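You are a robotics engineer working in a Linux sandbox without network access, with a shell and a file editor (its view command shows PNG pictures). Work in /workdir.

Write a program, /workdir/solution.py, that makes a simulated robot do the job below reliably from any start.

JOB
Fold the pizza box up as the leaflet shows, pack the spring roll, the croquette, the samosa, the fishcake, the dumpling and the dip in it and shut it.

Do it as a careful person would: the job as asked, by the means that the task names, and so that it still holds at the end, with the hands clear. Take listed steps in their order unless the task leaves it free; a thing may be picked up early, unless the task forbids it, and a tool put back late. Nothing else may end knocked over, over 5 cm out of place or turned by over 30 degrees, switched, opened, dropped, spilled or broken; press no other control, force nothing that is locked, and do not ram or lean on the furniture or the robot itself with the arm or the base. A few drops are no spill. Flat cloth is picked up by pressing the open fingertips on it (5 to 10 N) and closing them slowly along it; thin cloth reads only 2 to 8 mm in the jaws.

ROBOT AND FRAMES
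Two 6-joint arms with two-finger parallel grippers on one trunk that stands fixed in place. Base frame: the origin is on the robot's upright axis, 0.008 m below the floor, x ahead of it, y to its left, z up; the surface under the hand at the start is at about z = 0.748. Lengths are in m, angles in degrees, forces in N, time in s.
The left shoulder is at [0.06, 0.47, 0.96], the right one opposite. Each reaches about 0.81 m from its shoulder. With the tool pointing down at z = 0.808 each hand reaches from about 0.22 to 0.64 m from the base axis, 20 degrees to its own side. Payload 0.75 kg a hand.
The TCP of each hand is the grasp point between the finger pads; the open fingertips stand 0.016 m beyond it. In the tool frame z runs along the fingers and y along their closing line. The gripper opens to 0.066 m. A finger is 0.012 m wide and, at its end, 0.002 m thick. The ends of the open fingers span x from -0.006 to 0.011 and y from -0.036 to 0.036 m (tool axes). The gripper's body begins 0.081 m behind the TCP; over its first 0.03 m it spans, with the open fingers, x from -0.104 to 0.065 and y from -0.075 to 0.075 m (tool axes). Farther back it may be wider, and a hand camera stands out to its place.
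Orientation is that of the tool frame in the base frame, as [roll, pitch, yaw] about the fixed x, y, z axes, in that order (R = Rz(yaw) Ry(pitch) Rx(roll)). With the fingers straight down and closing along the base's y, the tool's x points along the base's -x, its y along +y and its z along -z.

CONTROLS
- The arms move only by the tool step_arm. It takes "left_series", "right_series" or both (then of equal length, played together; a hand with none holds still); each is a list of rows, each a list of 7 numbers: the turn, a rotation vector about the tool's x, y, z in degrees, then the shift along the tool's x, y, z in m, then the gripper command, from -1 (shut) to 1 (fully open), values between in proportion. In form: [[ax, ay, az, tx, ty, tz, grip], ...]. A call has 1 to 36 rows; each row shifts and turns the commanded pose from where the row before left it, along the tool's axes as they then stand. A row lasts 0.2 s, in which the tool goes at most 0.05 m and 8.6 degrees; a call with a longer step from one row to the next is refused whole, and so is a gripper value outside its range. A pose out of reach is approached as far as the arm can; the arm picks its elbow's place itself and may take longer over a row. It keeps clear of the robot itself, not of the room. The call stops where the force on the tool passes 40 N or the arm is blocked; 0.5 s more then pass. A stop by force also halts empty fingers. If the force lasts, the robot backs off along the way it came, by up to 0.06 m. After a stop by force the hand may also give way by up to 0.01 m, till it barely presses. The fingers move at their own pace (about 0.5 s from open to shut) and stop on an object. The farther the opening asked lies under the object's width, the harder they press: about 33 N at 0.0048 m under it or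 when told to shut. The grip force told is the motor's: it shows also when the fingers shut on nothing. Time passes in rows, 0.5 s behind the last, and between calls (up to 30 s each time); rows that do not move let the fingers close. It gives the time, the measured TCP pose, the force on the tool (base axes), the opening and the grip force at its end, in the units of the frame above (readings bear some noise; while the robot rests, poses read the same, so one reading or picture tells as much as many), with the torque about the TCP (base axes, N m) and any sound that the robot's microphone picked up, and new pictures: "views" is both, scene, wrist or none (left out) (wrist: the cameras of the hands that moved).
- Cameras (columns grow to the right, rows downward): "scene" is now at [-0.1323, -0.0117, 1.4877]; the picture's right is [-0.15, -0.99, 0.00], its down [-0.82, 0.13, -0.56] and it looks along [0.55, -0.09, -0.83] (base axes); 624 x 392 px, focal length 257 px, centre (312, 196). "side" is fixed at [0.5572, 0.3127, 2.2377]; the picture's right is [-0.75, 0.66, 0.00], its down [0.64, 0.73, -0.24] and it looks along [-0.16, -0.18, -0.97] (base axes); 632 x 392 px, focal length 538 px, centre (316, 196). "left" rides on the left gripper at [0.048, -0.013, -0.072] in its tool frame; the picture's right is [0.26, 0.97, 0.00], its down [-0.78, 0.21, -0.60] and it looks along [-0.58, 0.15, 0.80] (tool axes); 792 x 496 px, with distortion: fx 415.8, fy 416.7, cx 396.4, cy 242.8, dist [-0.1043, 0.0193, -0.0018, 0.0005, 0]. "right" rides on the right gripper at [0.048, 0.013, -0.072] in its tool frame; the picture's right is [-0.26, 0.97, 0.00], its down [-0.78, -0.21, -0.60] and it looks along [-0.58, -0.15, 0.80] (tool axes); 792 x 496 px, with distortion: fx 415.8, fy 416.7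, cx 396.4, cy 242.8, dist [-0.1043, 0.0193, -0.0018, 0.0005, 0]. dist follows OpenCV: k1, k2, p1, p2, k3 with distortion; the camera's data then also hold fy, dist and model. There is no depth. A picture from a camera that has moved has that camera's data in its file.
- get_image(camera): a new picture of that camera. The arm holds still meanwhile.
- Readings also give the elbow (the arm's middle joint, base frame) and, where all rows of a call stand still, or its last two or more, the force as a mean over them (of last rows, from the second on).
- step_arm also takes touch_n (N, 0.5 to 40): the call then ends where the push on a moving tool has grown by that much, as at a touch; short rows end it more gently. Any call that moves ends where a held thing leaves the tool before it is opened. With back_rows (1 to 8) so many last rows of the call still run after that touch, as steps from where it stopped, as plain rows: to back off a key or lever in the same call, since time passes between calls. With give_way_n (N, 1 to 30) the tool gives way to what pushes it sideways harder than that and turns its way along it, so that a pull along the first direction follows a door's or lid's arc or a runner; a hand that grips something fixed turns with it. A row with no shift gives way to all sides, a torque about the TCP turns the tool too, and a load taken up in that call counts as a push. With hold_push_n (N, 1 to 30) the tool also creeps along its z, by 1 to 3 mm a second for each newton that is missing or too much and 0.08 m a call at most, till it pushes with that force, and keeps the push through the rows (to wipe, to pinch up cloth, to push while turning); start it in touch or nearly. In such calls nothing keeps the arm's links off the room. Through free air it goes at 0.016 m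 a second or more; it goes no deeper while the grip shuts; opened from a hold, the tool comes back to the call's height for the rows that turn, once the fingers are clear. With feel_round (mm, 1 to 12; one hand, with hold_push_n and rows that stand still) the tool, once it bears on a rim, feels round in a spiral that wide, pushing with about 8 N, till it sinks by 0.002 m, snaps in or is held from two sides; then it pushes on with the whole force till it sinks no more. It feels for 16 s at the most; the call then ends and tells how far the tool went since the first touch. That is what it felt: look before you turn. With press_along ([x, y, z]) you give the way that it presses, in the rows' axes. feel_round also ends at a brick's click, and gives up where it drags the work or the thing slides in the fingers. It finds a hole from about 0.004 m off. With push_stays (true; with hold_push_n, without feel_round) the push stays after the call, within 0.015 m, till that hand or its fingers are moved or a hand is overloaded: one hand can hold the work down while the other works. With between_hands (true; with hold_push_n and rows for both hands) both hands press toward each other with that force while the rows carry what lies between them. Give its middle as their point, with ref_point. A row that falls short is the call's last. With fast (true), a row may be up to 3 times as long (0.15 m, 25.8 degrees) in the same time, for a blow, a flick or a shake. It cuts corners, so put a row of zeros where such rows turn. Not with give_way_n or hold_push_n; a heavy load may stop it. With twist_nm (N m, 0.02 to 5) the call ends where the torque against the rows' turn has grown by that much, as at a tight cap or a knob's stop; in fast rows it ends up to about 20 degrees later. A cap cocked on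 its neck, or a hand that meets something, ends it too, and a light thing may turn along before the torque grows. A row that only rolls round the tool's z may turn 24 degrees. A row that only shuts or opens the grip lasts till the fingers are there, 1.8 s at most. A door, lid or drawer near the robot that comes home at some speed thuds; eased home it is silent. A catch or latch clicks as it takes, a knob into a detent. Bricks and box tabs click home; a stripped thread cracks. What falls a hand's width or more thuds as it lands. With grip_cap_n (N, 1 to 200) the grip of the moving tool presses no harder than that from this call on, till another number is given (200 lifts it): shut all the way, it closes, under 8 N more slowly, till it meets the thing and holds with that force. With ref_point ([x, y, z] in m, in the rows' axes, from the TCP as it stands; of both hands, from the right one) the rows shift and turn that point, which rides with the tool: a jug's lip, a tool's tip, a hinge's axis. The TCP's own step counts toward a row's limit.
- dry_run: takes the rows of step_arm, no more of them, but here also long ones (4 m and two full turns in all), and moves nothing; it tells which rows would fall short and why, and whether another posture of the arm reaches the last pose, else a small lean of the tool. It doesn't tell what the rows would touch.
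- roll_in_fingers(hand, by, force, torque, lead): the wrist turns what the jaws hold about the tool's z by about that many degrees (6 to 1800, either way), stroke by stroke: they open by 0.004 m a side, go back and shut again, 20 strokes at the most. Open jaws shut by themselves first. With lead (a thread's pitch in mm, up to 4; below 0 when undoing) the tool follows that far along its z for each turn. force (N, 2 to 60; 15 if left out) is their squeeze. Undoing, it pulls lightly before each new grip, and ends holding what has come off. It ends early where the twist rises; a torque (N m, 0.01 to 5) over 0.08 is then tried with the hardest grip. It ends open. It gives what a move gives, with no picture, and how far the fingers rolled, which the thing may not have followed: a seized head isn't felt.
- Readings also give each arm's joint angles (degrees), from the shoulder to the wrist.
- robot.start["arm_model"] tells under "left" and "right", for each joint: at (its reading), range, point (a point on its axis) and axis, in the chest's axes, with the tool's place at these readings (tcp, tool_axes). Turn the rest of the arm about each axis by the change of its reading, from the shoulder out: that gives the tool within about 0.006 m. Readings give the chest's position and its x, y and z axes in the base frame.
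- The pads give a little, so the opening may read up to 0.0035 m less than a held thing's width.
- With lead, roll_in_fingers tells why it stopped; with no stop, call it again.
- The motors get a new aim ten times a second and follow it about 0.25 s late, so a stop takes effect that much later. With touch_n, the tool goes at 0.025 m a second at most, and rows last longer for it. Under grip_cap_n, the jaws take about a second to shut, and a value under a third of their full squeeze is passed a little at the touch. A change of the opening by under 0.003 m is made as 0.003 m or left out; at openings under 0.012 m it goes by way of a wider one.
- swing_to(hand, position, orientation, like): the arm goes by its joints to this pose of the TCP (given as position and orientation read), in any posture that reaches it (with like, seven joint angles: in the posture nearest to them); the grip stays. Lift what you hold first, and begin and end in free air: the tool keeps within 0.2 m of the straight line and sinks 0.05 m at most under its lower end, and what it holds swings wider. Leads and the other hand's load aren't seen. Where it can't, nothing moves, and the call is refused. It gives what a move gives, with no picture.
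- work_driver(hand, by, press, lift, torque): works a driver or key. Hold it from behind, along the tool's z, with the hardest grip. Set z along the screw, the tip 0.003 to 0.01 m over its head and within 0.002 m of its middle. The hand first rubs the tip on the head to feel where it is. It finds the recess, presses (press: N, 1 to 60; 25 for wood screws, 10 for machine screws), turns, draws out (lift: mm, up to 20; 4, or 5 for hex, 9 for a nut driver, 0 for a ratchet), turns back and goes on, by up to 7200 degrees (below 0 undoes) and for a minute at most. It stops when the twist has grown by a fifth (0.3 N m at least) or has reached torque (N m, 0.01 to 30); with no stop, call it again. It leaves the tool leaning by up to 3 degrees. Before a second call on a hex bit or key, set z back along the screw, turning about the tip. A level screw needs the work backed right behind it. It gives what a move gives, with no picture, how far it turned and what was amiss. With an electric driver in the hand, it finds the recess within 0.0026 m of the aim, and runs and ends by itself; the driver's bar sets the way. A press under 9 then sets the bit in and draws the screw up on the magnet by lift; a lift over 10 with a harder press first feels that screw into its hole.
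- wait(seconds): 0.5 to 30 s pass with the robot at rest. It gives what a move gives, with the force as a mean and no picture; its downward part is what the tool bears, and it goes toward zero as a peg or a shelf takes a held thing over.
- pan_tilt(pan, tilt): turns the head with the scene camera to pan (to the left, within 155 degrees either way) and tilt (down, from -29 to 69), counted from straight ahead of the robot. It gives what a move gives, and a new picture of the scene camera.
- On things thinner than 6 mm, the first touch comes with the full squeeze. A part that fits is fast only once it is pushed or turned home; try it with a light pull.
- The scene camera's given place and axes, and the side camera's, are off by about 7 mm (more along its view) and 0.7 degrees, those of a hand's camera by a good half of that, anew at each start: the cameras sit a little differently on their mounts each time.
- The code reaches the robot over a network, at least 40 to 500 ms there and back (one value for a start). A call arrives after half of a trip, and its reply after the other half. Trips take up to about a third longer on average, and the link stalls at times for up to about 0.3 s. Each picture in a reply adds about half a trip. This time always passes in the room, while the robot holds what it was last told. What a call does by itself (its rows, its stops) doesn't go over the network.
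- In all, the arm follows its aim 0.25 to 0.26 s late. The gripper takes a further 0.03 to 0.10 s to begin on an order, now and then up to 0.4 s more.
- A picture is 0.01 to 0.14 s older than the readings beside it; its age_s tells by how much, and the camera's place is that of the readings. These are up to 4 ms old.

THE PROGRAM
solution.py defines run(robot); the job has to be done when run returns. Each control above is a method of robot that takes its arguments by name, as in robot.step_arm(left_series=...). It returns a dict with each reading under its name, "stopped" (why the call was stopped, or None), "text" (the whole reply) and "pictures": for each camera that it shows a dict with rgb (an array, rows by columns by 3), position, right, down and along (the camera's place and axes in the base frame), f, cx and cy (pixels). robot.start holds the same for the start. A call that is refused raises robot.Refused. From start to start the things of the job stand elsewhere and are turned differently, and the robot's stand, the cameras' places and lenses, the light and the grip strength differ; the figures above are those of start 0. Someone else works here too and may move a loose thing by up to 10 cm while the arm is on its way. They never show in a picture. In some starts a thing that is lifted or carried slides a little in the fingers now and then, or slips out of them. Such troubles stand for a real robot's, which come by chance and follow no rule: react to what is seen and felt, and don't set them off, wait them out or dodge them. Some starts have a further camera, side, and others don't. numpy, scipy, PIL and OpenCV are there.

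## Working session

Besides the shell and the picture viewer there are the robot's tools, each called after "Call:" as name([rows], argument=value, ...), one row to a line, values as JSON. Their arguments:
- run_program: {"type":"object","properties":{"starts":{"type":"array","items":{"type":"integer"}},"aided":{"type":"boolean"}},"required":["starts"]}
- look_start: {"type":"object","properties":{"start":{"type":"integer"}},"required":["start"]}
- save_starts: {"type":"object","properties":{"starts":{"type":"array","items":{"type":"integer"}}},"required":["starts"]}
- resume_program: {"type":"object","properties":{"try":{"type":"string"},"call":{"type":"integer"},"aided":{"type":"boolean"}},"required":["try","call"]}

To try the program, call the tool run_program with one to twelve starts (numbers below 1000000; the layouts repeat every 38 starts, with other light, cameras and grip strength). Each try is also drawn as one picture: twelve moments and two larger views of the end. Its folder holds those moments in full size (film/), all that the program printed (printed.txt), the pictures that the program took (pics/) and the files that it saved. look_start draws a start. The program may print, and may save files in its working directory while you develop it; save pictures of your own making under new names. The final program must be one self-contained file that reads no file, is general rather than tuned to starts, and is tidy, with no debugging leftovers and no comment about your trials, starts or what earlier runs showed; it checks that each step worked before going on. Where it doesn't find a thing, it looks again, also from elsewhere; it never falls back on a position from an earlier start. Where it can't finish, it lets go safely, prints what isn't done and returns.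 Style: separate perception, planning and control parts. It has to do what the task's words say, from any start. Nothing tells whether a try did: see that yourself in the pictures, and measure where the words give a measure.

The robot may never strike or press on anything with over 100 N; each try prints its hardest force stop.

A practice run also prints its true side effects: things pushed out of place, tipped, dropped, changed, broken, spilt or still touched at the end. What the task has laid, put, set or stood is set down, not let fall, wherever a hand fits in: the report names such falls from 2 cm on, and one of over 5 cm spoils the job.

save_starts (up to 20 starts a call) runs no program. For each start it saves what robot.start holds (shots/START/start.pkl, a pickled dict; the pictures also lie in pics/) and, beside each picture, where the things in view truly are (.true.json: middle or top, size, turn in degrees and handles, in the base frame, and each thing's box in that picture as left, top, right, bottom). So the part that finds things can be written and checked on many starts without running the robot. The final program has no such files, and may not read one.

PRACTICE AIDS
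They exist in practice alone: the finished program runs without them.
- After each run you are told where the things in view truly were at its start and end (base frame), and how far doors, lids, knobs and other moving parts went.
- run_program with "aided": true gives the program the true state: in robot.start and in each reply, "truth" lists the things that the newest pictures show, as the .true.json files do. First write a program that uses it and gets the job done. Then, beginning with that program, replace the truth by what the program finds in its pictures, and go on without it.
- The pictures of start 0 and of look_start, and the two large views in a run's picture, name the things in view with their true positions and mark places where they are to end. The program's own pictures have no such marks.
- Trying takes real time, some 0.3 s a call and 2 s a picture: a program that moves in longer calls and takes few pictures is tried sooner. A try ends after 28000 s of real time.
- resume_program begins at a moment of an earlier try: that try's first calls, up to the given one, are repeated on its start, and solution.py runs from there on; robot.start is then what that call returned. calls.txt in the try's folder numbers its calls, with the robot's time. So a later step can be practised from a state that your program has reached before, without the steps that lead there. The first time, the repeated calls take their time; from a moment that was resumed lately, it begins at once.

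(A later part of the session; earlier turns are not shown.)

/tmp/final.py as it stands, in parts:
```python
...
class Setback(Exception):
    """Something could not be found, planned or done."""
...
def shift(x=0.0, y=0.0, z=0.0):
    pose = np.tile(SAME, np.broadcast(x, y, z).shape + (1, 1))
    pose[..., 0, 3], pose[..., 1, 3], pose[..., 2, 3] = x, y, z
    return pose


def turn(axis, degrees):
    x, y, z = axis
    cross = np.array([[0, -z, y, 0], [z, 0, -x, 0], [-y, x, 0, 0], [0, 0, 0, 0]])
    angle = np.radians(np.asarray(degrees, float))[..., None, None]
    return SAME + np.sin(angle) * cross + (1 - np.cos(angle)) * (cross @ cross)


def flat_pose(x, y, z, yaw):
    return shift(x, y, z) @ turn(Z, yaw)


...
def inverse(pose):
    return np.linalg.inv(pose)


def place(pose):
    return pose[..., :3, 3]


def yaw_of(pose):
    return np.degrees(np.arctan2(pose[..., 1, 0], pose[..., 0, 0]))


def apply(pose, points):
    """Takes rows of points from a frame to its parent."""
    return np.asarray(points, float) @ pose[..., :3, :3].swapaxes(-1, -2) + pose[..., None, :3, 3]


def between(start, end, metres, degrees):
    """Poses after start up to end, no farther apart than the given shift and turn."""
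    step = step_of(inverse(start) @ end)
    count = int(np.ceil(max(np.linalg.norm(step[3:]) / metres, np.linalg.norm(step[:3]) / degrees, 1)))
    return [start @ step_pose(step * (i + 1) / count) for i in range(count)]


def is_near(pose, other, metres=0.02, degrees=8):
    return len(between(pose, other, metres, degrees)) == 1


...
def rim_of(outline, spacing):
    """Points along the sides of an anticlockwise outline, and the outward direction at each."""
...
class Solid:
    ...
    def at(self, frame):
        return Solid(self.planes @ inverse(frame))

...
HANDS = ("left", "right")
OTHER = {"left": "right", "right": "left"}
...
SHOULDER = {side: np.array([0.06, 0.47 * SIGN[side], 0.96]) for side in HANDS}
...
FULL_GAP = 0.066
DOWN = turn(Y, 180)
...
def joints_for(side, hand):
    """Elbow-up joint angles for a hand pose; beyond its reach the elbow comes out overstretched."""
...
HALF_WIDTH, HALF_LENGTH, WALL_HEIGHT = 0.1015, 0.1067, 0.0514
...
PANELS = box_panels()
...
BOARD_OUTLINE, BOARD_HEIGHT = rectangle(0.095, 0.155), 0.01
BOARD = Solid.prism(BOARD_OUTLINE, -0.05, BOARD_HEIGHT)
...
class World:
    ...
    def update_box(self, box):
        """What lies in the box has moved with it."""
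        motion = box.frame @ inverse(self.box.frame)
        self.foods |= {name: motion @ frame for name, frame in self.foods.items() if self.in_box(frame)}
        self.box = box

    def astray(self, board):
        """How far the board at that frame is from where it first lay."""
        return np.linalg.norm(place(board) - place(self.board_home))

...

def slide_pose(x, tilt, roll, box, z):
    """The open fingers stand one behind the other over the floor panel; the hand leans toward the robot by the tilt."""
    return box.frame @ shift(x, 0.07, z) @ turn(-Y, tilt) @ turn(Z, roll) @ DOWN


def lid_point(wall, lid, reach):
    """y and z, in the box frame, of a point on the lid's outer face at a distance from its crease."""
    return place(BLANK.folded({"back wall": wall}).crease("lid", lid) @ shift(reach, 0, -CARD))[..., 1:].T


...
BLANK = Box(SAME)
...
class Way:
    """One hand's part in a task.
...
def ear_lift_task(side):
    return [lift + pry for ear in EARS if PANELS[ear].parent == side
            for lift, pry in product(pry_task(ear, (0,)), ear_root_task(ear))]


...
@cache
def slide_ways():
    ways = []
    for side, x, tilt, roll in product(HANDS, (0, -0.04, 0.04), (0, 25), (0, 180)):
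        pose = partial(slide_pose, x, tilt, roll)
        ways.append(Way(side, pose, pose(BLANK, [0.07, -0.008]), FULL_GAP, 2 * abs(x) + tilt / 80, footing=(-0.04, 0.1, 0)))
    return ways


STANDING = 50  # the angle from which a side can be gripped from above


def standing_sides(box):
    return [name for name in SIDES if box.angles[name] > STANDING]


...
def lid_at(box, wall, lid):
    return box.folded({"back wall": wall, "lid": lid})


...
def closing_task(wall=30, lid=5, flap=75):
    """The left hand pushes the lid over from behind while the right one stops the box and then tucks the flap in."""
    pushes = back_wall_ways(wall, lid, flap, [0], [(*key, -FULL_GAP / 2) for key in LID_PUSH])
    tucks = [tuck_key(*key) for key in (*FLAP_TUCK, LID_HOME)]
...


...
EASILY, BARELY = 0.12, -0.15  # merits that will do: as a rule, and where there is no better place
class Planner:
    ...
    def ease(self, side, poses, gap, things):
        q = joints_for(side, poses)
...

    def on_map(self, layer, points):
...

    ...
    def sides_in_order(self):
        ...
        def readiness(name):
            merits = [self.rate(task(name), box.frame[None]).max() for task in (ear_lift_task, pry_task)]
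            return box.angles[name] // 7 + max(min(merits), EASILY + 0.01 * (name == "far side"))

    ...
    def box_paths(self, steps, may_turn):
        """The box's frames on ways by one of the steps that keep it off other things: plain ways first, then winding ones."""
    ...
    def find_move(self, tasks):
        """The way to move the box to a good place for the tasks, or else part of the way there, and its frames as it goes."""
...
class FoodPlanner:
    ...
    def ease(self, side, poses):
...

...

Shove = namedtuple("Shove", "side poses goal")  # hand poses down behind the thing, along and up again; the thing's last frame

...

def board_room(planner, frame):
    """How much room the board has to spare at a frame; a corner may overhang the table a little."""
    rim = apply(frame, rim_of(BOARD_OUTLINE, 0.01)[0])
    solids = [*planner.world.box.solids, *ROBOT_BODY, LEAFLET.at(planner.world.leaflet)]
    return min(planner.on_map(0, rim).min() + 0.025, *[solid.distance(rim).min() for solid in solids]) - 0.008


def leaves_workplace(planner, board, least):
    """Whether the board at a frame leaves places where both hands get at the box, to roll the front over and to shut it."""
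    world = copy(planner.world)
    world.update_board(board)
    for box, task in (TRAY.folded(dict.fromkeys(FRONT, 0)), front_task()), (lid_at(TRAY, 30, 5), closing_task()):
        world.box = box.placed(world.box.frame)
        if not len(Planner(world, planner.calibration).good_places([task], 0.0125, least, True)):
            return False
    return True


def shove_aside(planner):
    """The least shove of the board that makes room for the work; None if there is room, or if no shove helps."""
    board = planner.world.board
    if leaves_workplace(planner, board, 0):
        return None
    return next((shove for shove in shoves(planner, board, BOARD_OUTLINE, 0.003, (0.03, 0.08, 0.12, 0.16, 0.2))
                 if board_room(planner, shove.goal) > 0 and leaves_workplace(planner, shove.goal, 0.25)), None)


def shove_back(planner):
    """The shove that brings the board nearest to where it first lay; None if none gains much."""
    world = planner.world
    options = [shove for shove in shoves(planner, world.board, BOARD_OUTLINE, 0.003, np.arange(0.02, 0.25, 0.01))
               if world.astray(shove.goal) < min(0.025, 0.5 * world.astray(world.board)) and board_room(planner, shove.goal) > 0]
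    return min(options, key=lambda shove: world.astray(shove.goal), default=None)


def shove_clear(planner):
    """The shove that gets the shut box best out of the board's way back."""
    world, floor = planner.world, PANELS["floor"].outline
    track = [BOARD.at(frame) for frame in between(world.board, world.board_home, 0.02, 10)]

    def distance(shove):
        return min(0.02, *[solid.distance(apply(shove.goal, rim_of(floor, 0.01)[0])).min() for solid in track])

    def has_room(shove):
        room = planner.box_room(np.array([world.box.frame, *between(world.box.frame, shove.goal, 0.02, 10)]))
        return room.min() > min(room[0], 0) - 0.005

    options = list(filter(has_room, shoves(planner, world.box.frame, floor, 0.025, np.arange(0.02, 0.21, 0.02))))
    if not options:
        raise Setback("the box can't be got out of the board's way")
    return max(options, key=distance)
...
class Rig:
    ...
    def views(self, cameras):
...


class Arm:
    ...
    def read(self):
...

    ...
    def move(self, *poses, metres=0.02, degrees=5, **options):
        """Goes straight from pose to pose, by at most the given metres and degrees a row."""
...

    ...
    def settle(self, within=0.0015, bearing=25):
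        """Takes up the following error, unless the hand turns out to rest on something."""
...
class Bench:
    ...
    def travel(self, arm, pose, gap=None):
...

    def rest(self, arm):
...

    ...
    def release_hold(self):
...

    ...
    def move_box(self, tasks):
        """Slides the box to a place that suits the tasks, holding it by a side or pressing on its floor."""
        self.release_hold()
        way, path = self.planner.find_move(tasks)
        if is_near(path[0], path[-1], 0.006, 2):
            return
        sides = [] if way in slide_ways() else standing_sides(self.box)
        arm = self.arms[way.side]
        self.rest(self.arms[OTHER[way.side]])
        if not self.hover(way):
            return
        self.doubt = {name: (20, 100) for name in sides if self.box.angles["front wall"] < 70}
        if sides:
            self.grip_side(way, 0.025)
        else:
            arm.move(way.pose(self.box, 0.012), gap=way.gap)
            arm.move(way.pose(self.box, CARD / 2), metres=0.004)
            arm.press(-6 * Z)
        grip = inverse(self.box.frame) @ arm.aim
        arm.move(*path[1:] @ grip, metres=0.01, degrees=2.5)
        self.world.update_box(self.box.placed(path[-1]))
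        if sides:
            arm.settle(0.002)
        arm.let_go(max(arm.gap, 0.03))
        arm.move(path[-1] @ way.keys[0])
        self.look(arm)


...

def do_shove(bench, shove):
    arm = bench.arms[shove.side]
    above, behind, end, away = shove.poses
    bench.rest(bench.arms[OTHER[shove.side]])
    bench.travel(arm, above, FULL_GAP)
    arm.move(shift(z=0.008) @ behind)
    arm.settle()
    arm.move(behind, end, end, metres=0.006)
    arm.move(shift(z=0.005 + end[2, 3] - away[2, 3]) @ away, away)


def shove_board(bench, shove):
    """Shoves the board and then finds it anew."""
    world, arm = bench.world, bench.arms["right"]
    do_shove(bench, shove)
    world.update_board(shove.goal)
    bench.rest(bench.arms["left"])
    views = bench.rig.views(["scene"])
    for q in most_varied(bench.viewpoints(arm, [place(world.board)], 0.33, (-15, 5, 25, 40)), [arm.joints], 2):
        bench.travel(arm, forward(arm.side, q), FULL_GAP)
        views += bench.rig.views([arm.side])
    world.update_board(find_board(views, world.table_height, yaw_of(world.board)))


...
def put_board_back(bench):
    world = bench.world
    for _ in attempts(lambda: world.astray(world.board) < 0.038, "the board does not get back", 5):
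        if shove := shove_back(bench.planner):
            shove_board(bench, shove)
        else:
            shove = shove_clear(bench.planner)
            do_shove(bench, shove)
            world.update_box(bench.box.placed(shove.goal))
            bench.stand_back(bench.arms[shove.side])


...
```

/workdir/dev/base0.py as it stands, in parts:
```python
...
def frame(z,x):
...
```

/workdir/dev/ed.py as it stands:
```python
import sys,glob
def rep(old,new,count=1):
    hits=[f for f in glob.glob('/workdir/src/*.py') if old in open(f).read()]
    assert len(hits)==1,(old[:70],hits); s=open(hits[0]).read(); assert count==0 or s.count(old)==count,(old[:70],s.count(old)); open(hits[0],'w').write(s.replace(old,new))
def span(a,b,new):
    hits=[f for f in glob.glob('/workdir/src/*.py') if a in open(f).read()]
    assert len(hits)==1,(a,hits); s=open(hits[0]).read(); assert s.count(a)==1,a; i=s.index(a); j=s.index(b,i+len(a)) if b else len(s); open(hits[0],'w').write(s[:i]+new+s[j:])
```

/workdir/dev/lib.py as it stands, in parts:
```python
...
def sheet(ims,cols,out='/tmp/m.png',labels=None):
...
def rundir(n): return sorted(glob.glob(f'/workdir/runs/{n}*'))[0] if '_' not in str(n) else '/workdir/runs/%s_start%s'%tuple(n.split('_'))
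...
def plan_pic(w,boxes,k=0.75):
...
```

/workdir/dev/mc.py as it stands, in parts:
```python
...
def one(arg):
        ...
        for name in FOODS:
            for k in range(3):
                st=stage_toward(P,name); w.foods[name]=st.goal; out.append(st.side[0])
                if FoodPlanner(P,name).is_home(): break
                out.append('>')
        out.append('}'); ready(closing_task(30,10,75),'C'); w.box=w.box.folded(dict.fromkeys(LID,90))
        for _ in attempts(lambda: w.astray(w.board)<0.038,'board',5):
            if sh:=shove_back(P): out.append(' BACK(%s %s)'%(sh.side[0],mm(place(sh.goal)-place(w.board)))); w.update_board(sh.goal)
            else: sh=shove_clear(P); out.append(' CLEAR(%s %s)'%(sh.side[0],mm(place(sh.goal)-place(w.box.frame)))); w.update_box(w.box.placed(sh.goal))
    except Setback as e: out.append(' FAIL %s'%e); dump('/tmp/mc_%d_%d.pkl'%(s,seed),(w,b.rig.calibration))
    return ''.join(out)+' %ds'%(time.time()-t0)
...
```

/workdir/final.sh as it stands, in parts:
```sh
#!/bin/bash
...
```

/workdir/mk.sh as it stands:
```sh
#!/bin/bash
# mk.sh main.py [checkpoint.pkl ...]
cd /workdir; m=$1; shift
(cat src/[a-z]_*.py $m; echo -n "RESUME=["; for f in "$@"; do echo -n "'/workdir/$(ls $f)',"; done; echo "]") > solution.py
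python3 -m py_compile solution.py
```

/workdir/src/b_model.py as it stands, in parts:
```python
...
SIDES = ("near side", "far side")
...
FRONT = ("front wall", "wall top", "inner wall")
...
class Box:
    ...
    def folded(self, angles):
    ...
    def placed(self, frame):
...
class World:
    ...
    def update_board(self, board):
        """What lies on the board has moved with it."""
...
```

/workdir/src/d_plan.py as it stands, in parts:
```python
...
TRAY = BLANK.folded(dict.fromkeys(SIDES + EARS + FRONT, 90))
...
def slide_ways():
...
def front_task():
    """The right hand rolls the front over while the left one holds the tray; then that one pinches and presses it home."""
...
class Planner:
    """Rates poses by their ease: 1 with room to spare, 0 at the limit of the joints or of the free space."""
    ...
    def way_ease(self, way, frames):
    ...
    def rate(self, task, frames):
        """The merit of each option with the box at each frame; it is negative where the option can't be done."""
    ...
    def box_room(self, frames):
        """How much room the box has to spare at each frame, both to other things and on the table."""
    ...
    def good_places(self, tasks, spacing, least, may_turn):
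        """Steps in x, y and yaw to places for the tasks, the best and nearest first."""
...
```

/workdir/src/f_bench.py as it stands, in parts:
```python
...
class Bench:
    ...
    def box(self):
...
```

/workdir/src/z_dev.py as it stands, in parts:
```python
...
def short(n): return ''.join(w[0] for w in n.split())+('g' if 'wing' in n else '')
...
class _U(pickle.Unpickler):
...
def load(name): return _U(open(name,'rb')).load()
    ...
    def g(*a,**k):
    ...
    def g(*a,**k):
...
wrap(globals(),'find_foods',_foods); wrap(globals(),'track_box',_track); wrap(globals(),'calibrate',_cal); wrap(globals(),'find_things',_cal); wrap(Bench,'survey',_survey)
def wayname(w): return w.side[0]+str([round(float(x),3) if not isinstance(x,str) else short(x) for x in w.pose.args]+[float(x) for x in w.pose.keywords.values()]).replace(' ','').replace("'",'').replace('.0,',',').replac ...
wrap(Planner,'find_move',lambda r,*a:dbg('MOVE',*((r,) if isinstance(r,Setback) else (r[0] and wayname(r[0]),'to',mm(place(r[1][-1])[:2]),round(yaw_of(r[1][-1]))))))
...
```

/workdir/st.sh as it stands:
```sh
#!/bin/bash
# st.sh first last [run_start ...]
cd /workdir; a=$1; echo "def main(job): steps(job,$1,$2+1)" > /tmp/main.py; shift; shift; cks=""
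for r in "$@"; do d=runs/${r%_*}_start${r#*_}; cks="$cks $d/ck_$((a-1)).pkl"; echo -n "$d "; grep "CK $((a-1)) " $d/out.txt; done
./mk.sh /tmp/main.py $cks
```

```bash
cd /workdir && cat > /tmp/a.py <<'E'
exec(open('/workdir/dev/lib.py').read())
n,b=load(rundir('094_91')+'/ck_0.pkl'); w=b.world; P=Planner(w,b.rig.calibration); z=w.box.frame[2,3]
print('slide',P.rate([(x,) for x in slide_ways()],w.box.frame[None])[:,0].round(2))
for nm in SIDES:
  for t in ear_lift_task,pry_task,side_fold_task:
    print(nm,t.__name__,P.rate(t(nm),w.box.frame[None]).max().round(2),end=' ')
    for sh in (0,0),(-.062,-.051),(.102,-.123):
        w2=copy(w); w2.update_board(shift(*sh)@w.board); Q=Planner(w2,P.calibration); g=Q.good_places([t(nm)],0.0125,-0.05,False); print(len(g),g[:1].round(2),end=' ')
    print()
w.update_board(shift(.102,-.123)@w.board); w.box=TRAY.folded(dict.fromkeys(FRONT,0)).placed(w.box.frame)
T=front_task()
for yaw in (-40,-24,-8,8,24):
  print('yaw',yaw)
  for x in (0.55,0.5,0.45,0.4,0.35):
    row=[]
    for y in (0.25,0.2,0.15,0.1,0.05,0):
        F=flat_pose(x,y,z,yaw)[None]; E={k:P.way_ease(k,F)[0] for k in set().union(*T)}; o=max(T,key=lambda o:min(E[k] for k in o)+0.01*sum(E[k] for k in o))
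        row.append('%3d|'%(100*P.box_room(F)[0])+' '.join('%3d'%max(10*E[k],-99) for k in o))
    print(x,'   '.join(row))
E
OMP_NUM_THREADS=1 python3 /tmp/a.py
```

```text
slide [ -2.96  -2.13   0.69   0.69   0.75   0.66   0.61   0.61  -5.18  -4.94   0.54   0.59 -13.7  -13.69  -9.27  -9.26 -12.51 -12.5   -8.15  -8.15 -12.73 -12.71  -8.24  -8.23]
near side ear_lift_task 0.07 14 [[-0.04  0.05  0.  ]] 37 [[-0.08 -0.07  0.  ]] 37 [[-0.08 -0.07  0.  ]] 
near side pry_task 0.13 18 [[-0.04  0.05  0.  ]] 52 [[-0.08 -0.07  0.  ]] 60 [[-0.08 -0.07  0.  ]] 
near side side_fold_task -0.85 2 [[-0.11 -0.02  0.  ]] 13 [[-0.16 -0.04  0.  ]] 24 [[-0.16 -0.04  0.  ]] 
far side ear_lift_task -7.79 0 [] 0 [] 0 [] 
far side pry_task -0.86 0 [] 0 [] 0 [] 
far side side_fold_task -0.95 0 [] 5 [[-0.16 -0.04  0.  ]] 7 [[-0.16 -0.04  0.  ]] 
yaw -40
0.55   1|-45 -51   0  10     1|-17  10 -39  10    -2| -1  10 -58  10    -4|-10  10 -71  10    -4|-10  10 -83 -37    -4| -9   9 -93 -59
0.5   0| -8   4  -4  10     1|  2  10   6  10     0| -5  10 -37  10    -2|-10  10 -58  10    -4|-10  10 -73   8    -4|-10  10 -85 -44
0.45  -3|  0  10  -3  10    -1| -5   9   1  10     0|-10   0   5  10     0|-10  10 -41  10    -3|-10  10 -62  10    -4|-10 -76   9  -3
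0.4  -7| -4  10   2  10    -4| -2  10   7  10    -1| -4  10  10  10     0|-10   0   2  10     0| -9 -48  10  10    -3| -6 -62  10  10
0.35 -11|-15  10  -9  10    -8|-15  10  -9  10    -5|-15  10  -9  10    -2| -3  10  -9  10     0| -5   1  -9  10     0| -5 -42  -9  10
yaw -24
0.55   0|-43  10 -37  10     1|  0  10 -54  10    -1|  0  10 -68  10    -4| -4 -75   6 -28    -4|-10 -81 -37 -55    -4|-10 -87 -60 -70
0.5   0| -9   5   8  10    -1| -3   6 -26  10    -2| -2 -48  10  10    -4|-10 -57  10  10    -4|-10 -66   3 -35    -4|-10 -75 -46 -59
0.45  -1| -3  10  10  10     0|  2  10  10  10     0|-10   3  10  10    -4|-10 -26  10  10    -4|-10 -45  10   7    -4| -3 -59 -22 -46
0.4  -5| -1  10  10  10    -4|-10  10  10  10    -3|-10  10  10  10    -1|-10   9  10  10    -4|-10   0  10  10    -4| -1 -33   5 -25
0.35 -10| -6  10   2  10    -9|-10  10   2  10    -7|-10  10   2  10    -3|-10  10   2  10    -1|  0  10   2  10    -3|  0   4   2   8
yaw -8
0.55   0|-46  10 -51  10    -1| -2  10 -63  10    -1|-52 -48   7 -16    -4|-34 -56 -34 -50    -4|-10 -64 -57 -67    -4|-10 -72 -73 -80
0.5   0| -9  -3   0  10     0|  8  10 -43  10    -1|-14   0  10  10    -4|-10 -14   5 -22    -4|-10 -41 -41 -53    -4| -4 -54 -62 -70
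0.45  -3|  4 -25  10  10    -2| -6  10  10  10    -2|-10  10  10  10    -4|-10   9  10  10    -4|-10   3   0 -35    -4| -5 -15 -51 -60
0.4  -7|-18  10  10  10    -7| -4  10  10  10    -4|-10  10  10  10    -4|-10  10  10  10    -4| -3  10   9   7    -4| -8   8 -36 -47
0.35 -12|  4  10   9  10   -11|-10  10   9  10    -7|-10  10   9  10    -5|-10  10   9  10    -4| -4  10   9  10    -4| -4  10   0 -32
yaw 8
0.55   0|-60  10 -58  10     0|-42  10 -68   2    -2| -2  10 -77 -46    -4|-68  -4 -55 -63    -4|-59 -34 -70 -76    -4|-48 -49 -83 -87
0.5   0|-43   4 -29  10     0| -1  10 -49  10    -1|-63  10   7   5    -4|-50  10 -35 -46    -4|-10   6 -58 -64    -4|-10  -1 -74 -78
0.45  -5| -4 -16  10  10    -4|  0   1   0  10    -1|-43  10  10  10    -4|-10  10   4   0    -4| -4  10 -44 -51    -4| -6  10 -65 -69
0.4 -10|  6 -32  10  10    -8|  6 -20  10  10    -4|  2  -6   2  10    -4|-10  10  10  10    -4| -6  10  -6 -32    -4| -4  10 -54 -59
0.35 -15|-44  10   9  10   -11|-10  10   9  10    -8|-10  10   9  10    -6| -3  10   9  10    -4|-10  10   6   7    -4|-10  10 -43 -48
yaw 24
0.55   0|-78  10 -61   5    -1|-67  10 -70 -41    -1|-54  10 -78 -58    -2|-37  10 -86 -71    -4|-83   8 -80 -82    -4|-79   1 -90 -92
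0.5  -1|-66  10 -35  10     0|-50  10 -51   9    -2|-24  10 -64 -37    -4| -6  10 -74 -58    -4|-68  10 -70 -72    -4|-62  10 -82 -84
0.45  -6|-50  -5   9  10    -3|-11  10  -1  10    -1| -4  10 -44   9    -4| -8  10 -60 -39    -4|-49  10 -58 -60    -4|-10  10 -74 -75
0.4 -10|-24 -21  10  10    -9|  0  -1  10  10    -6| -3   7   3  10    -3| -8  10 -40   5    -4| -3  10 -44 -46    -4| -7  10 -65 -66
0.35 -14|  3  -2  10  10   -12|  0  -1  10  10    -9|  0  -3  10  10    -6| -1   3   3  10    -4| -4  10 -18 -21    -4| -7  10 -56 -56
```

```bash
cd /workdir && cat > /tmp/e.py <<'E'
exec(open('/workdir/dev/ed.py').read())
span('def slide_pose(','def lid_point','''def slide_pose(spot, tilt, roll, box, height):
    """The open fingers stand one behind the other over a spot of the box; the hand leans toward the robot by the tilt."""
    return box.frame @ shift(*spot) @ shift(z=height) @ turn(-Y, tilt) @ turn(Z, roll) @ DOWN


''')
span('def slide_ways():','\n\n\nSTANDING','''def slide_ways(xs=(0, -0.04, 0.04), y=0.07, z=0):
    ways = []
    for side, x, tilt, roll in product(HANDS, xs, (0, 25), (0, 180)):
        pose = partial(slide_pose, (x, y, z), tilt, roll)
        ways.append(Way(side, pose, pose(BLANK, [0.07, -0.008]), FULL_GAP, 2 * abs(x) + tilt / 80, footing=(-0.04, y + 0.03, 0)))
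    return ways''')
rep('''            return box.angles[name] // 7 + max(min(merits), EASILY + 0.01 * (name == "far side"))''','''            has_place = len(self.good_places([ear_lift_task(name)], 0.0125, BARELY, False)) > 0
            return box.angles[name] // 7 + max(min(merits), (EASILY + 0.01 * (name == "far side")) * has_place)''')
span('Shove = namedtuple','def board_room','''Shove = namedtuple("Shove", "side poses goal")  # hand poses down behind the board, along and up again; the board's last frame


def shoves(planner, distances):
    """Ways to shove the board by an edge with both open fingers, the shortest first.

    The hand heads for the board's middle, squarely or a little askew, so that the board does not turn.
    """
    board, things = planner.world.board, planner.things() + [(solid, 0) for solid in planner.world.box.solids]
    for distance, skew, heading in product(distances, (0, -0.3, 0.3), range(0, 360, 90)):
        axis, half = board @ turn(Z, heading), (BOARD_OUTLINE @ turn(Z, heading)[:2, 0]).max()
        goal = shift(*axis[:3, :2] @ (distance, skew * distance)) @ board
        along = np.array([-0.02, -0.02, distance - 0.005, distance - 0.02, distance - 0.02]) - half
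        keys = axis @ shift(along, skew * along, [0.075, 0.003, 0.003, 0.008, 0.075])
        options = [(side, keys @ turn(Y, lean) @ turn(Z, roll) @ DOWN)
                   for lean, side, roll in product((0, -15, 15, -30, 30, -45), HANDS, (0, 180))]
        eases = [min(*planner.ease(side, poses[:2], FULL_GAP, things), *planner.ease(side, poses[2:], FULL_GAP, things[:1]), 0.3)
                 * (np.ptp(joints_for(side, poses), axis=0).max() < 90) for side, poses in options]
        if max(eases) > 0 and board_room(planner, goal) > 0:
            yield Shove(*options[np.argmax(eases)], goal)


''')
span('def shove_aside(',None,'''def shove_aside(planner):
    """The least shove of the board that makes room for the work; None if there is room, or if no shove helps."""
    if leaves_workplace(planner, planner.world.board, 0):
        return None
    return next((shove for shove in shoves(planner, (0.03, 0.08, 0.12, 0.16, 0.2))
                 if leaves_workplace(planner, shove.goal, 0.25)), None)


def shove_back(planner):
    """The shove that brings the board nearest to where it first lay; None if none gains much."""
    world = planner.world
    options = [shove for shove in shoves(planner, np.arange(0.02, 0.25, 0.01))
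               if world.astray(shove.goal) < max(0.025, 0.25 * world.astray(world.board))]
    return min(options, key=lambda shove: world.astray(shove.goal), default=None)


def clearing_move(planner):
    """The way to slide the shut box by its lid to where it stands well on the table and out of the board's way back."""
    world, ways = planner.world, slide_ways((0,), 0, WALL_HEIGHT)
    steps = np.array(sorted(product(*[np.arange(-0.35, 0.35, 0.01)] * 2, [0]), key=np.linalg.norm))
    frames = shift(*steps.T) @ world.box.frame
    rims = apply(frames, rim_of(PANELS["floor"].outline, 0.01)[0])
    rooms = [BOARD.at(frame).distance(rims).min(1) - 0.015 for frame in between(world.board, world.board_home, 0.03, 10)]
    rooms += [planner.box_room(frames), planner.on_map(0, rims).min(1)]
    for path in planner.box_paths(steps[np.min(rooms, axis=0) > 0][:100], False):
        merits = planner.rate([(way,) for way in ways], path).min(1)
        if merits.max() > 0:
            return ways[merits.argmax()], path
    raise Setback("the box can't be got out of the board's way")


''')
rep('''        """Slides the box to a place that suits the tasks, holding it by a side or pressing on its floor."""
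        self.release_hold()
        way, path = self.planner.find_move(tasks)
        if is_near(path[0], path[-1], 0.006, 2):
            return
        sides = [] if way in slide_ways() else standing_sides(self.box)''','''        """Brings the box to a place that suits the tasks."""
        self.release_hold()
        self.lead_box(*self.planner.find_move(tasks))

    def lead_box(self, way, path):
        """Slides the box through the frames of a path, holding it by a side or pressing on it with open fingers."""
        if is_near(path[0], path[-1], 0.006, 2):
            return
        sides = standing_sides(self.box) if way.gap < FULL_GAP else []''')
span('def do_shove(','    world.update_board(shove.goal)','''def shove_board(bench, shove):
    """Shoves the board and then finds it anew."""
    world, arm = bench.world, bench.arms[shove.side]
    above, behind, end, *away = shove.poses
    bench.rest(bench.arms[OTHER[shove.side]])
    bench.travel(arm, above, FULL_GAP)
    arm.move(shift(z=0.008) @ behind)
    arm.settle()
    arm.move(behind, end, end, metres=0.006)
    dbg('shove',shove.side,mm(place(behind)),'->',mm(place(end)),'lag',mm(place(arm.hand)-place(end)),'goal',mm(place(shove.goal)),round(yaw_of(shove.goal))) #DBG
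    arm.move(*away)
''')
rep('''    views = bench.rig.views(["scene"])
    for q in most_varied''','''    arm, views = bench.arms["right"], bench.rig.views(["scene"])
    for q in most_varied''')
span('''            shove = shove_clear(bench.planner)''',None,'''            bench.lead_box(*clearing_move(bench.planner))


''')
rep("[round(float(x),3) if not isinstance(x,str) else short(x) for x in w.pose.args]","[short(x) if isinstance(x,str) else np.round(x,3).tolist() for x in w.pose.args]")
E
python3 /tmp/e.py; python3 - <<'E'
s=open('/workdir/dev/mc.py').read()
s=s.replace("""sh=shove_clear(P); out.append(' CLEAR(%s %s)'%(sh.side[0],mm(place(sh.goal)-place(w.box.frame)))); w.update_box(w.box.placed(sh.goal))""","""way,path=clearing_move(P); out.append(' CLEAR(%s %s)'%(wayname(way),mm(place(path[-1])[:2]))); w.update_box(w.box.placed(path[-1]))""")
open('/workdir/dev/mc.py','w').write(s)
E
./final.sh /tmp/final.py; OMP_NUM_THREADS=1 timeout 570 python3 dev/mc.py 0:2 91 395 96 271 81
```

```text
unused: []
2794 lines; longest 133 ; debris []
 winding path
094_271 L5 #0: SHOVE(r 79 -15 0 30s) nrrrpp [58,25,48] o [56,25,48] frrppo [51,26,-40] eee [41,15,-40] e [33,1,-8] RLwwf [33,1,-8] {r>lrrrrr}C FAIL the box can't be got out of the board's way 70s
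090_81 L5 #0: SHOVE(r 79 -14 0 23s) nrrppp [55,25,48] oofrrrrppoo [55,27,-48] e [51,25,-48] ee [36,7,-24] e [33,1,-8] RLwwf [33,1,-8] {r>lrrrrr}C FAIL the box can't be got out of the board's way 59s
 winding path
094_91 L15 #0: SHOVE(r -62 -51 0 29s)  SLIDE[55,21,-24] nrppp [53,25,40] ofrppppo [53,24,-56] eee [51,19,0] e [47,20,-24] R0 [49,17,0] Lwwf [44,12,-16] {lllr>lr>lr}C CLEAR(l[[0,0,0.051],0,0] 489 176) BACK(r 62 51 0) 69s
101_395 L15 #0: SHOVE(r -61 -51 0 31s) n1r1 SLIDE[59,27,-24] rrrpp [53,21,48] ofrrppppo [53,24,-48] eee [51,22,-8] e [50,19,-40] R [49,17,0] Lwwf [44,12,-16] {lllr>lrr}C CLEAR(l[[0,0,0.051],0,0] 495 177) BACK(r 61 51 0) 59s
094_96 L20 #0: SHOVE(l 19 -23 0 7s) nr1rpp SLIDE[41,36,-9] po [34,34,8] frrpppoo [37,32,-12] e0eee [34,29,-16] R [38,24,0] Lwwf [31,20,-8] {lllr>lr>lr}C 32s
094_271 L5 #1: SHOVE(r 79 -15 0 27s) nrppp [56,25,48] o [56,25,48] f0rrrppppo [53,26,-48] eee [36,7,-24] e [33,1,-8] RLw [33,1,-8] wf [33,1,-8] {r>lrrrrr}C FAIL the box can't be got out of the board's way 63s
 winding path
090_81 L5 #1: SHOVE(r 79 -14 0 23s) nrpp [55,25,48] ofrrrrppppoo [51,25,-48] eee [34,2,-16] eRLwwf [35,2,-8] {r>lrrrrr}C FAIL the box can't be got out of the board's way 50s
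 winding path
094_91 L15 #1: SHOVE(r -62 -51 0 32s)  SLIDE[55,21,-24] nrrrpp [51,20,24] o [46,11,48] frppppoo [51,19,-32] e [51,21,-56] ee [48,24,-24] e [50,19,-40] R [50,15,0] Lwwf [44,12,-16] {lllr>lrr}C CLEAR(l[[0,0,0.051],0,0] 485 175) BACK(r 62 51 0) 68s
101_395 L15 #1: SHOVE(r -61 -51 0 30s)  SLIDE[59,27,-24] nrrpp [50,16,48] oofrrrrppo [51,25,-48] eee [51,22,-8] e [50,19,-40] R [46,15,-8] Lwwf [44,12,-16] {lllr>lr>lr}C CLEAR(l[[0,0,0.051],0,180] 497 176) BACK(r 61 51 0) 60s
094_96 L20 #1: SHOVE(r 153 67 0 24s)  SLIDE[31,29,-12] frrrppo [41,37,8] nrrrppppo [38,34,-12] eeee [36,26,-16] R [33,21,-16] Lwwf [31,17,-8] {lll>lr FAIL no hand can take the dumpling to the box 56s
```

```bash
cd /workdir && cat > /tmp/a.py <<'E'
exec(open('/workdir/dev/lib.py').read())
ims=[]
for f in '271_0','81_0':
    w,cal=load('/tmp/mc_%s.pkl'%f); planner=P=Planner(w,cal); world=w; ways=slide_ways((0,),0,WALL_HEIGHT)
    steps = np.array(sorted(product(*[np.arange(-0.35, 0.35, 0.01)] * 2, [0]), key=np.linalg.norm))
    frames = shift(*steps.T) @ world.box.frame
    rims = apply(frames, rim_of(PANELS["floor"].outline, 0.01)[0])
    rooms = [BOARD.at(frame).distance(rims).min(1) - 0.015 for frame in between(world.board, world.board_home, 0.03, 10)]
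    rooms += [planner.box_room(frames), planner.on_map(0, rims).min(1)]
    ok=steps[np.min(rooms,0)>0]; print(len(ok),ok[:3])
    path=shift(*(ok[0][:,None]*np.linspace(0,1,11)))@w.box.frame; print(P.box_room(path)); print(P.rate([(x,) for x in ways],path).round(1))
    ims.append(plan_pic(w,[w.box,w.box.placed(path[5]),w.box.placed(path[-1])],2))
sheet(ims,2)
E
rm -f /tmp/m.png; OMP_NUM_THREADS=1 python3 /tmp/a.py
```

```text
174 [[0.19 0.16 0.  ]
 [0.2  0.16 0.  ]
 [0.2  0.17 0.  ]]
[ 0.007  0.01   0.003 -0.012 -0.028 -0.041 -0.041 -0.041 -0.028 -0.01   0.007]
[[  0.5   0.5   0.5   0.5   0.5   0.7   1.    1.    1.    1.    1. ]
 [  0.5   0.5   0.5   0.5   0.5   0.7   1.    1.    1.    1.    1. ]
 [  0.3   0.3   0.3   0.3   0.3   0.5   0.7   0.7   0.7   0.7   0.7]
 [  0.3   0.3   0.3   0.3   0.3   0.5   0.7   0.7   0.7   0.7   0.7]
 [  0.5   0.5  -3.   -4.8  -6.   -6.9  -7.7  -8.4  -9.   -9.6 -10.2]
 [  0.5   0.5  -2.8  -4.7  -5.9  -6.8  -7.6  -8.3  -9.   -9.6 -10.1]
 [  0.3   0.3   0.3  -0.1  -2.8  -3.7  -4.4  -5.   -5.5  -5.9  -6.3]
 [  0.3   0.3   0.3   0.1  -2.7  -3.7  -4.4  -4.9  -5.4  -5.9  -6.3]]
196 [[0.19 0.17 0.  ]
 [0.2  0.17 0.  ]
 [0.21 0.16 0.  ]]
[ 0.009  0.01   0.002 -0.013 -0.029 -0.041 -0.041 -0.041 -0.024 -0.006  0.013]
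[[  0.5   0.5   0.5   0.5   0.5   0.9   1.    1.    1.    1.    1. ]
 [  0.5   0.5   0.5   0.5   0.5   0.9   1.    1.    1.    1.    1. ]
 [  0.3   0.3   0.3   0.3   0.3   0.6   0.7   0.7   0.7   0.7   0.7]
 [  0.1   0.3   0.3   0.3   0.3   0.6   0.7   0.7   0.7   0.7   0.7]
 [  0.5   0.5  -2.4  -4.6  -5.9  -6.9  -7.7  -8.4  -9.1  -9.7 -10.2]
 [  0.5   0.5  -2.   -4.5  -5.8  -6.8  -7.6  -8.4  -9.   -9.6 -10.2]
 [  0.3   0.3   0.3   0.2  -2.7  -3.7  -4.4  -5.   -5.5  -6.   -6.4]
 [  0.1   0.3   0.3   0.2  -2.6  -3.6  -4.4  -5.   -5.5  -5.9  -6.4]]
```

View /tmp/m.png

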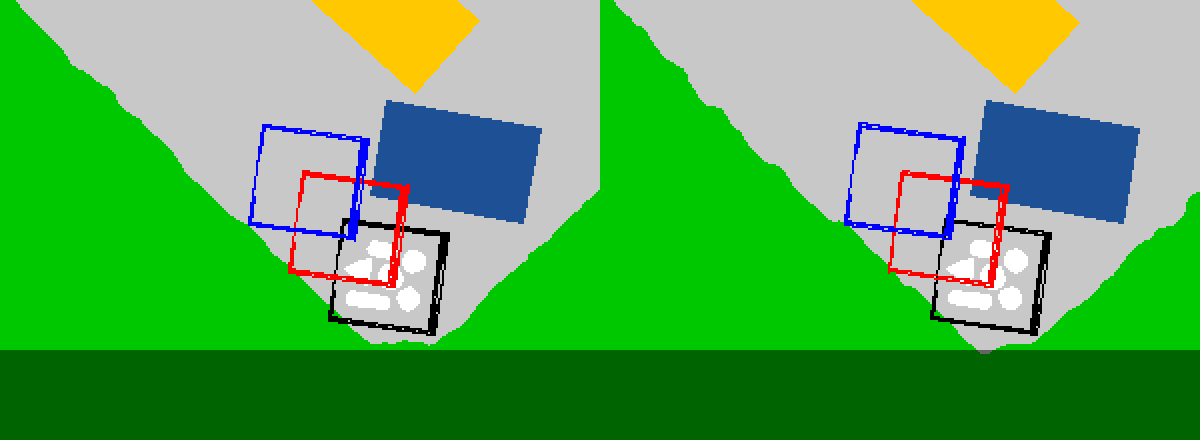

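```bash
cd /workdir && cat > /tmp/e.py <<'E'
exec(open('/workdir/dev/ed.py').read())
span('def leaves_workplace(',None,'''def leaves_workplace(planner, board, least):
    """Whether the board at a frame leaves places where both hands get at the box, to roll the front over and to shut it."""
    world = copy(planner.world)
    world.update_board(board)
    for box, task in (TRAY.folded(dict.fromkeys(FRONT, 0)), front_task()), (lid_at(TRAY, 30, 5), closing_task()):
        world.box = box.placed(world.box.frame)
        if not len(Planner(world, planner.calibration).good_places([task], 0.0125, least, True)):
            return False
    return True


def shove_aside(planner):
    """The least shove of the board that makes room for the work; None if there is room, or if no shove helps.

    Less room will do where that spares the shove back.
    """
    def helps(shove):
        foods = apply(shove.goal @ inverse(world.board), [place(frame) for frame in (world.board, *world.foods.values())])
        in_reach = cdist(foods, list(SHOULDER.values())).min(1).max() < 0.66
        return in_reach and leaves_workplace(planner, shove.goal, 0.25 * (world.astray(shove.goal) > IN_PLACE))

    world = planner.world
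    if leaves_workplace(planner, world.board, 0):
        return None
    return next(filter(helps, shoves(planner, (0.03, 0.08, 0.12, 0.16, 0.2))), None)


def shove_back(planner):
    """The shove that brings the board nearest to where it first lay; None if none gets near."""
    world = planner.world
    options = [shove for shove in shoves(planner, np.arange(0.015, 0.25, 0.005))
               if world.astray(shove.goal) < max(IN_PLACE - 0.003, 0.25 * world.astray(world.board))]
    return min(options, key=lambda shove: world.astray(shove.goal), default=None)


def clearing_move(planner):
    """The way to slide the shut box by its lid out of the board's way back, or most of that way, and its frames as it goes."""
    world, ways = planner.world, slide_ways((0,), 0, WALL_HEIGHT)
    steps = np.array(sorted(product(*[np.arange(-0.3, 0.3, 0.005)] * 2, [0]), key=np.linalg.norm))
    frames = shift(*steps.T) @ world.box.frame
    rims = apply(frames, rim_of(PANELS["floor"].outline, 0.01)[0])
    for short_by, overhang in (0, 0), (IN_PLACE - 0.008, 0.03):
        track = [frame for frame in between(world.board, world.board_home, 0.003, 10) if world.astray(frame) >= short_by]
        rooms = [BOARD.at(frame).distance(rims).min(1) - 0.012 for frame in track]
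        rooms += [planner.box_room(frames) + 0.004, planner.on_map(0, rims).min(1) + overhang]
        for path in planner.box_paths(steps[np.min(rooms, axis=0) > 0][:100], False):
            merits = planner.rate([(way,) for way in ways], path).min(1)
            if merits.max() > 0:
                return ways[merits.argmax()], path
    raise Setback("the box can't be got out of the board's way")


''')
rep('''Shove = namedtuple''','''IN_PLACE = 0.04  # how far from where it first lay the board may be left
Shove = namedtuple''')
rep("world.astray(world.board) < 0.038","world.astray(world.board) < IN_PLACE")
E
python3 /tmp/e.py; sed -i 's/<0.038/<IN_PLACE/' dev/mc.py
./final.sh /tmp/final.py; OMP_NUM_THREADS=1 timeout 570 python3 dev/mc.py 0:3 91 96 271 81
```

```text
unused: []
2805 lines; longest 133 ; debris []
 winding path
 winding path
094_271 L5 #0: nrrrpp [55,24,48] ofrrrpppo [54,25,-64] e [55,29,-44] e1 [54,25,-64] e<none><none> FAIL e 41s
090_81 L5 #0: nrrppp [55,25,48] oofrrrrppoo [54,25,-64] e [55,29,-40] e1e1<none><none> FAIL e 38s
 winding path
094_91 L15 #0: SHOVE(r -62 -51 0 33s)  SLIDE[55,21,-24] nrppp [53,25,40] ofrppppo [53,24,-56] eee [51,19,0] e [47,20,-24] R0 [49,17,0] Lwwf [44,12,-16] {lllr>lr>lr}C CLEAR(l[[0,0,0.051],0,0] 484 171) BACK(r 62 51 0) 87s
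094_96 L20 #0: SHOVE(l 19 -23 0 7s) nr1rpp SLIDE[41,36,-9] po [34,34,8] frrpppoo [37,32,-12] e0eee [34,29,-16] R [38,24,0] Lwwf [31,20,-8] {lllr>lr>lr}C 37s
094_271 L5 #1: nrppp [56,24,48] o [55,24,48] f1rrrppppo [55,26,-64] e [54,29,-44] e1 [55,26,-64] e1<none><none> FAIL e 47s
 winding path
 winding path
090_81 L5 #1: nrpp [55,25,48] ofrrrrppppoo [54,25,-64] e [55,29,-40] e0 [54,25,-64] e<none><none> FAIL e 39s
094_91 L15 #1: SHOVE(r -62 -51 0 33s)  SLIDE[55,21,-24] nrrrpp [51,20,24] o [46,11,48] frppppoo [51,19,-32] e [51,21,-56] ee [48,24,-24] e [50,19,-40] R [50,15,0] Lwwf [44,12,-16] {lllr>lrr}C CLEAR(l[[0,0,0.051],0,0] 485 170) BACK(r 62 51 0) 83s
094_96 L20 #1: SHOVE(l 19 -23 0 7s)  SLIDE[31,30,-12] frrrppo [43,32,0] nrrrppppo [42,36,-8] e0eee [34,29,-16] R1 [40,22,0] Lwwf [31,20,-8] {lllr>lr>lr>l}C 46s
 winding path
 winding path
094_271 L5 #2: nrrrppp [55,24,48] ofrpppoo [54,25,-64] e [55,29,-44] ee<none><none> FAIL e 42s
090_81 L5 #2: nrrrpppp [55,24,48] ofrppoo [54,25,-64] e [55,29,-44] ee<none><none> FAIL e 42s
 winding path
 winding path
094_91 L15 #2: SHOVE(r -62 -51 0 37s) nrp SLIDE[55,21,-23] pp [54,25,24] o [54,25,48] frrppppo [54,24,-56] eee [51,19,0] e [50,20,-40] R [48,15,0] Lwwf [44,12,-16] {lllr>lrr}C CLEAR(l[[0,0,0.051],0,0] 485 166) BACK(r 62 51 0) 78s
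094_96 L20 #2: SHOVE(l 19 -23 0 7s) nrppoo [34,35,8] frrppo [37,32,-12] eeee [34,29,-16] R0 [39,22,-8] Lwwf [31,20,-8] {lllr>lr>lr}C 36s
```

```bash
cd /workdir && sed -i 's/min(1).max() < 0.66/min(1).max() < 0.72/' src/d_zshove.py; OMP_NUM_THREADS=1 timeout 570 python3 dev/mc.py 0:2 271 81; ./st.sh 0 16
```

```text
 winding path
094_271 L5 #0: SHOVE(r 74 -38 0 23s) nrrrpp [55,24,48] ofrrrpppo [55,27,-48] eee [41,15,-40] e [33,1,-8] RLwwf [33,0,-8] {rrrrrr}C CLEAR(l[[0,0,0.051],0,0] 312 4) BACK(r -46 24 0) 64s
090_81 L5 #0: SHOVE(r 74 -38 0 27s) nrrppp [55,25,48] oofrrrrppoo [53,25,-48] eee [34,2,-16] eRLwwf [34,2,-8] {rrrrrr}C CLEAR(r[[0,0,0.051],0,0] 313 5) BACK(r -46 24 0) 67s
094_271 L5 #1: SHOVE(r 74 -38 0 22s) nrppp [56,24,48] o [55,24,48] f1rrrppppo [54,25,-48] eee [34,4,-16] eRLwwf [35,4,-8] {rrrrrr}C CLEAR(l[[0,0,0.051],0,180] 311 9) BACK(r -46 24 0) 66s
090_81 L5 #1: SHOVE(r 74 -38 0 24s) nrpp [55,25,48] ofrrrrppppoo [50,26,-40] eee [34,2,-16] eRLwwf [35,2,-8] {rrrrrr}C CLEAR(l[[0,0,0.051],0,0] 312 5) BACK(r -46 24 0) 62s
```

```bash
cd /workdir && cp -r src old/src_106 && (OMP_NUM_THREADS=1 nohup nice -n 19 python3 dev/mc.py 0:2 > /tmp/mc_all.txt 2>&1 &)
```

```text
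(no output)
```

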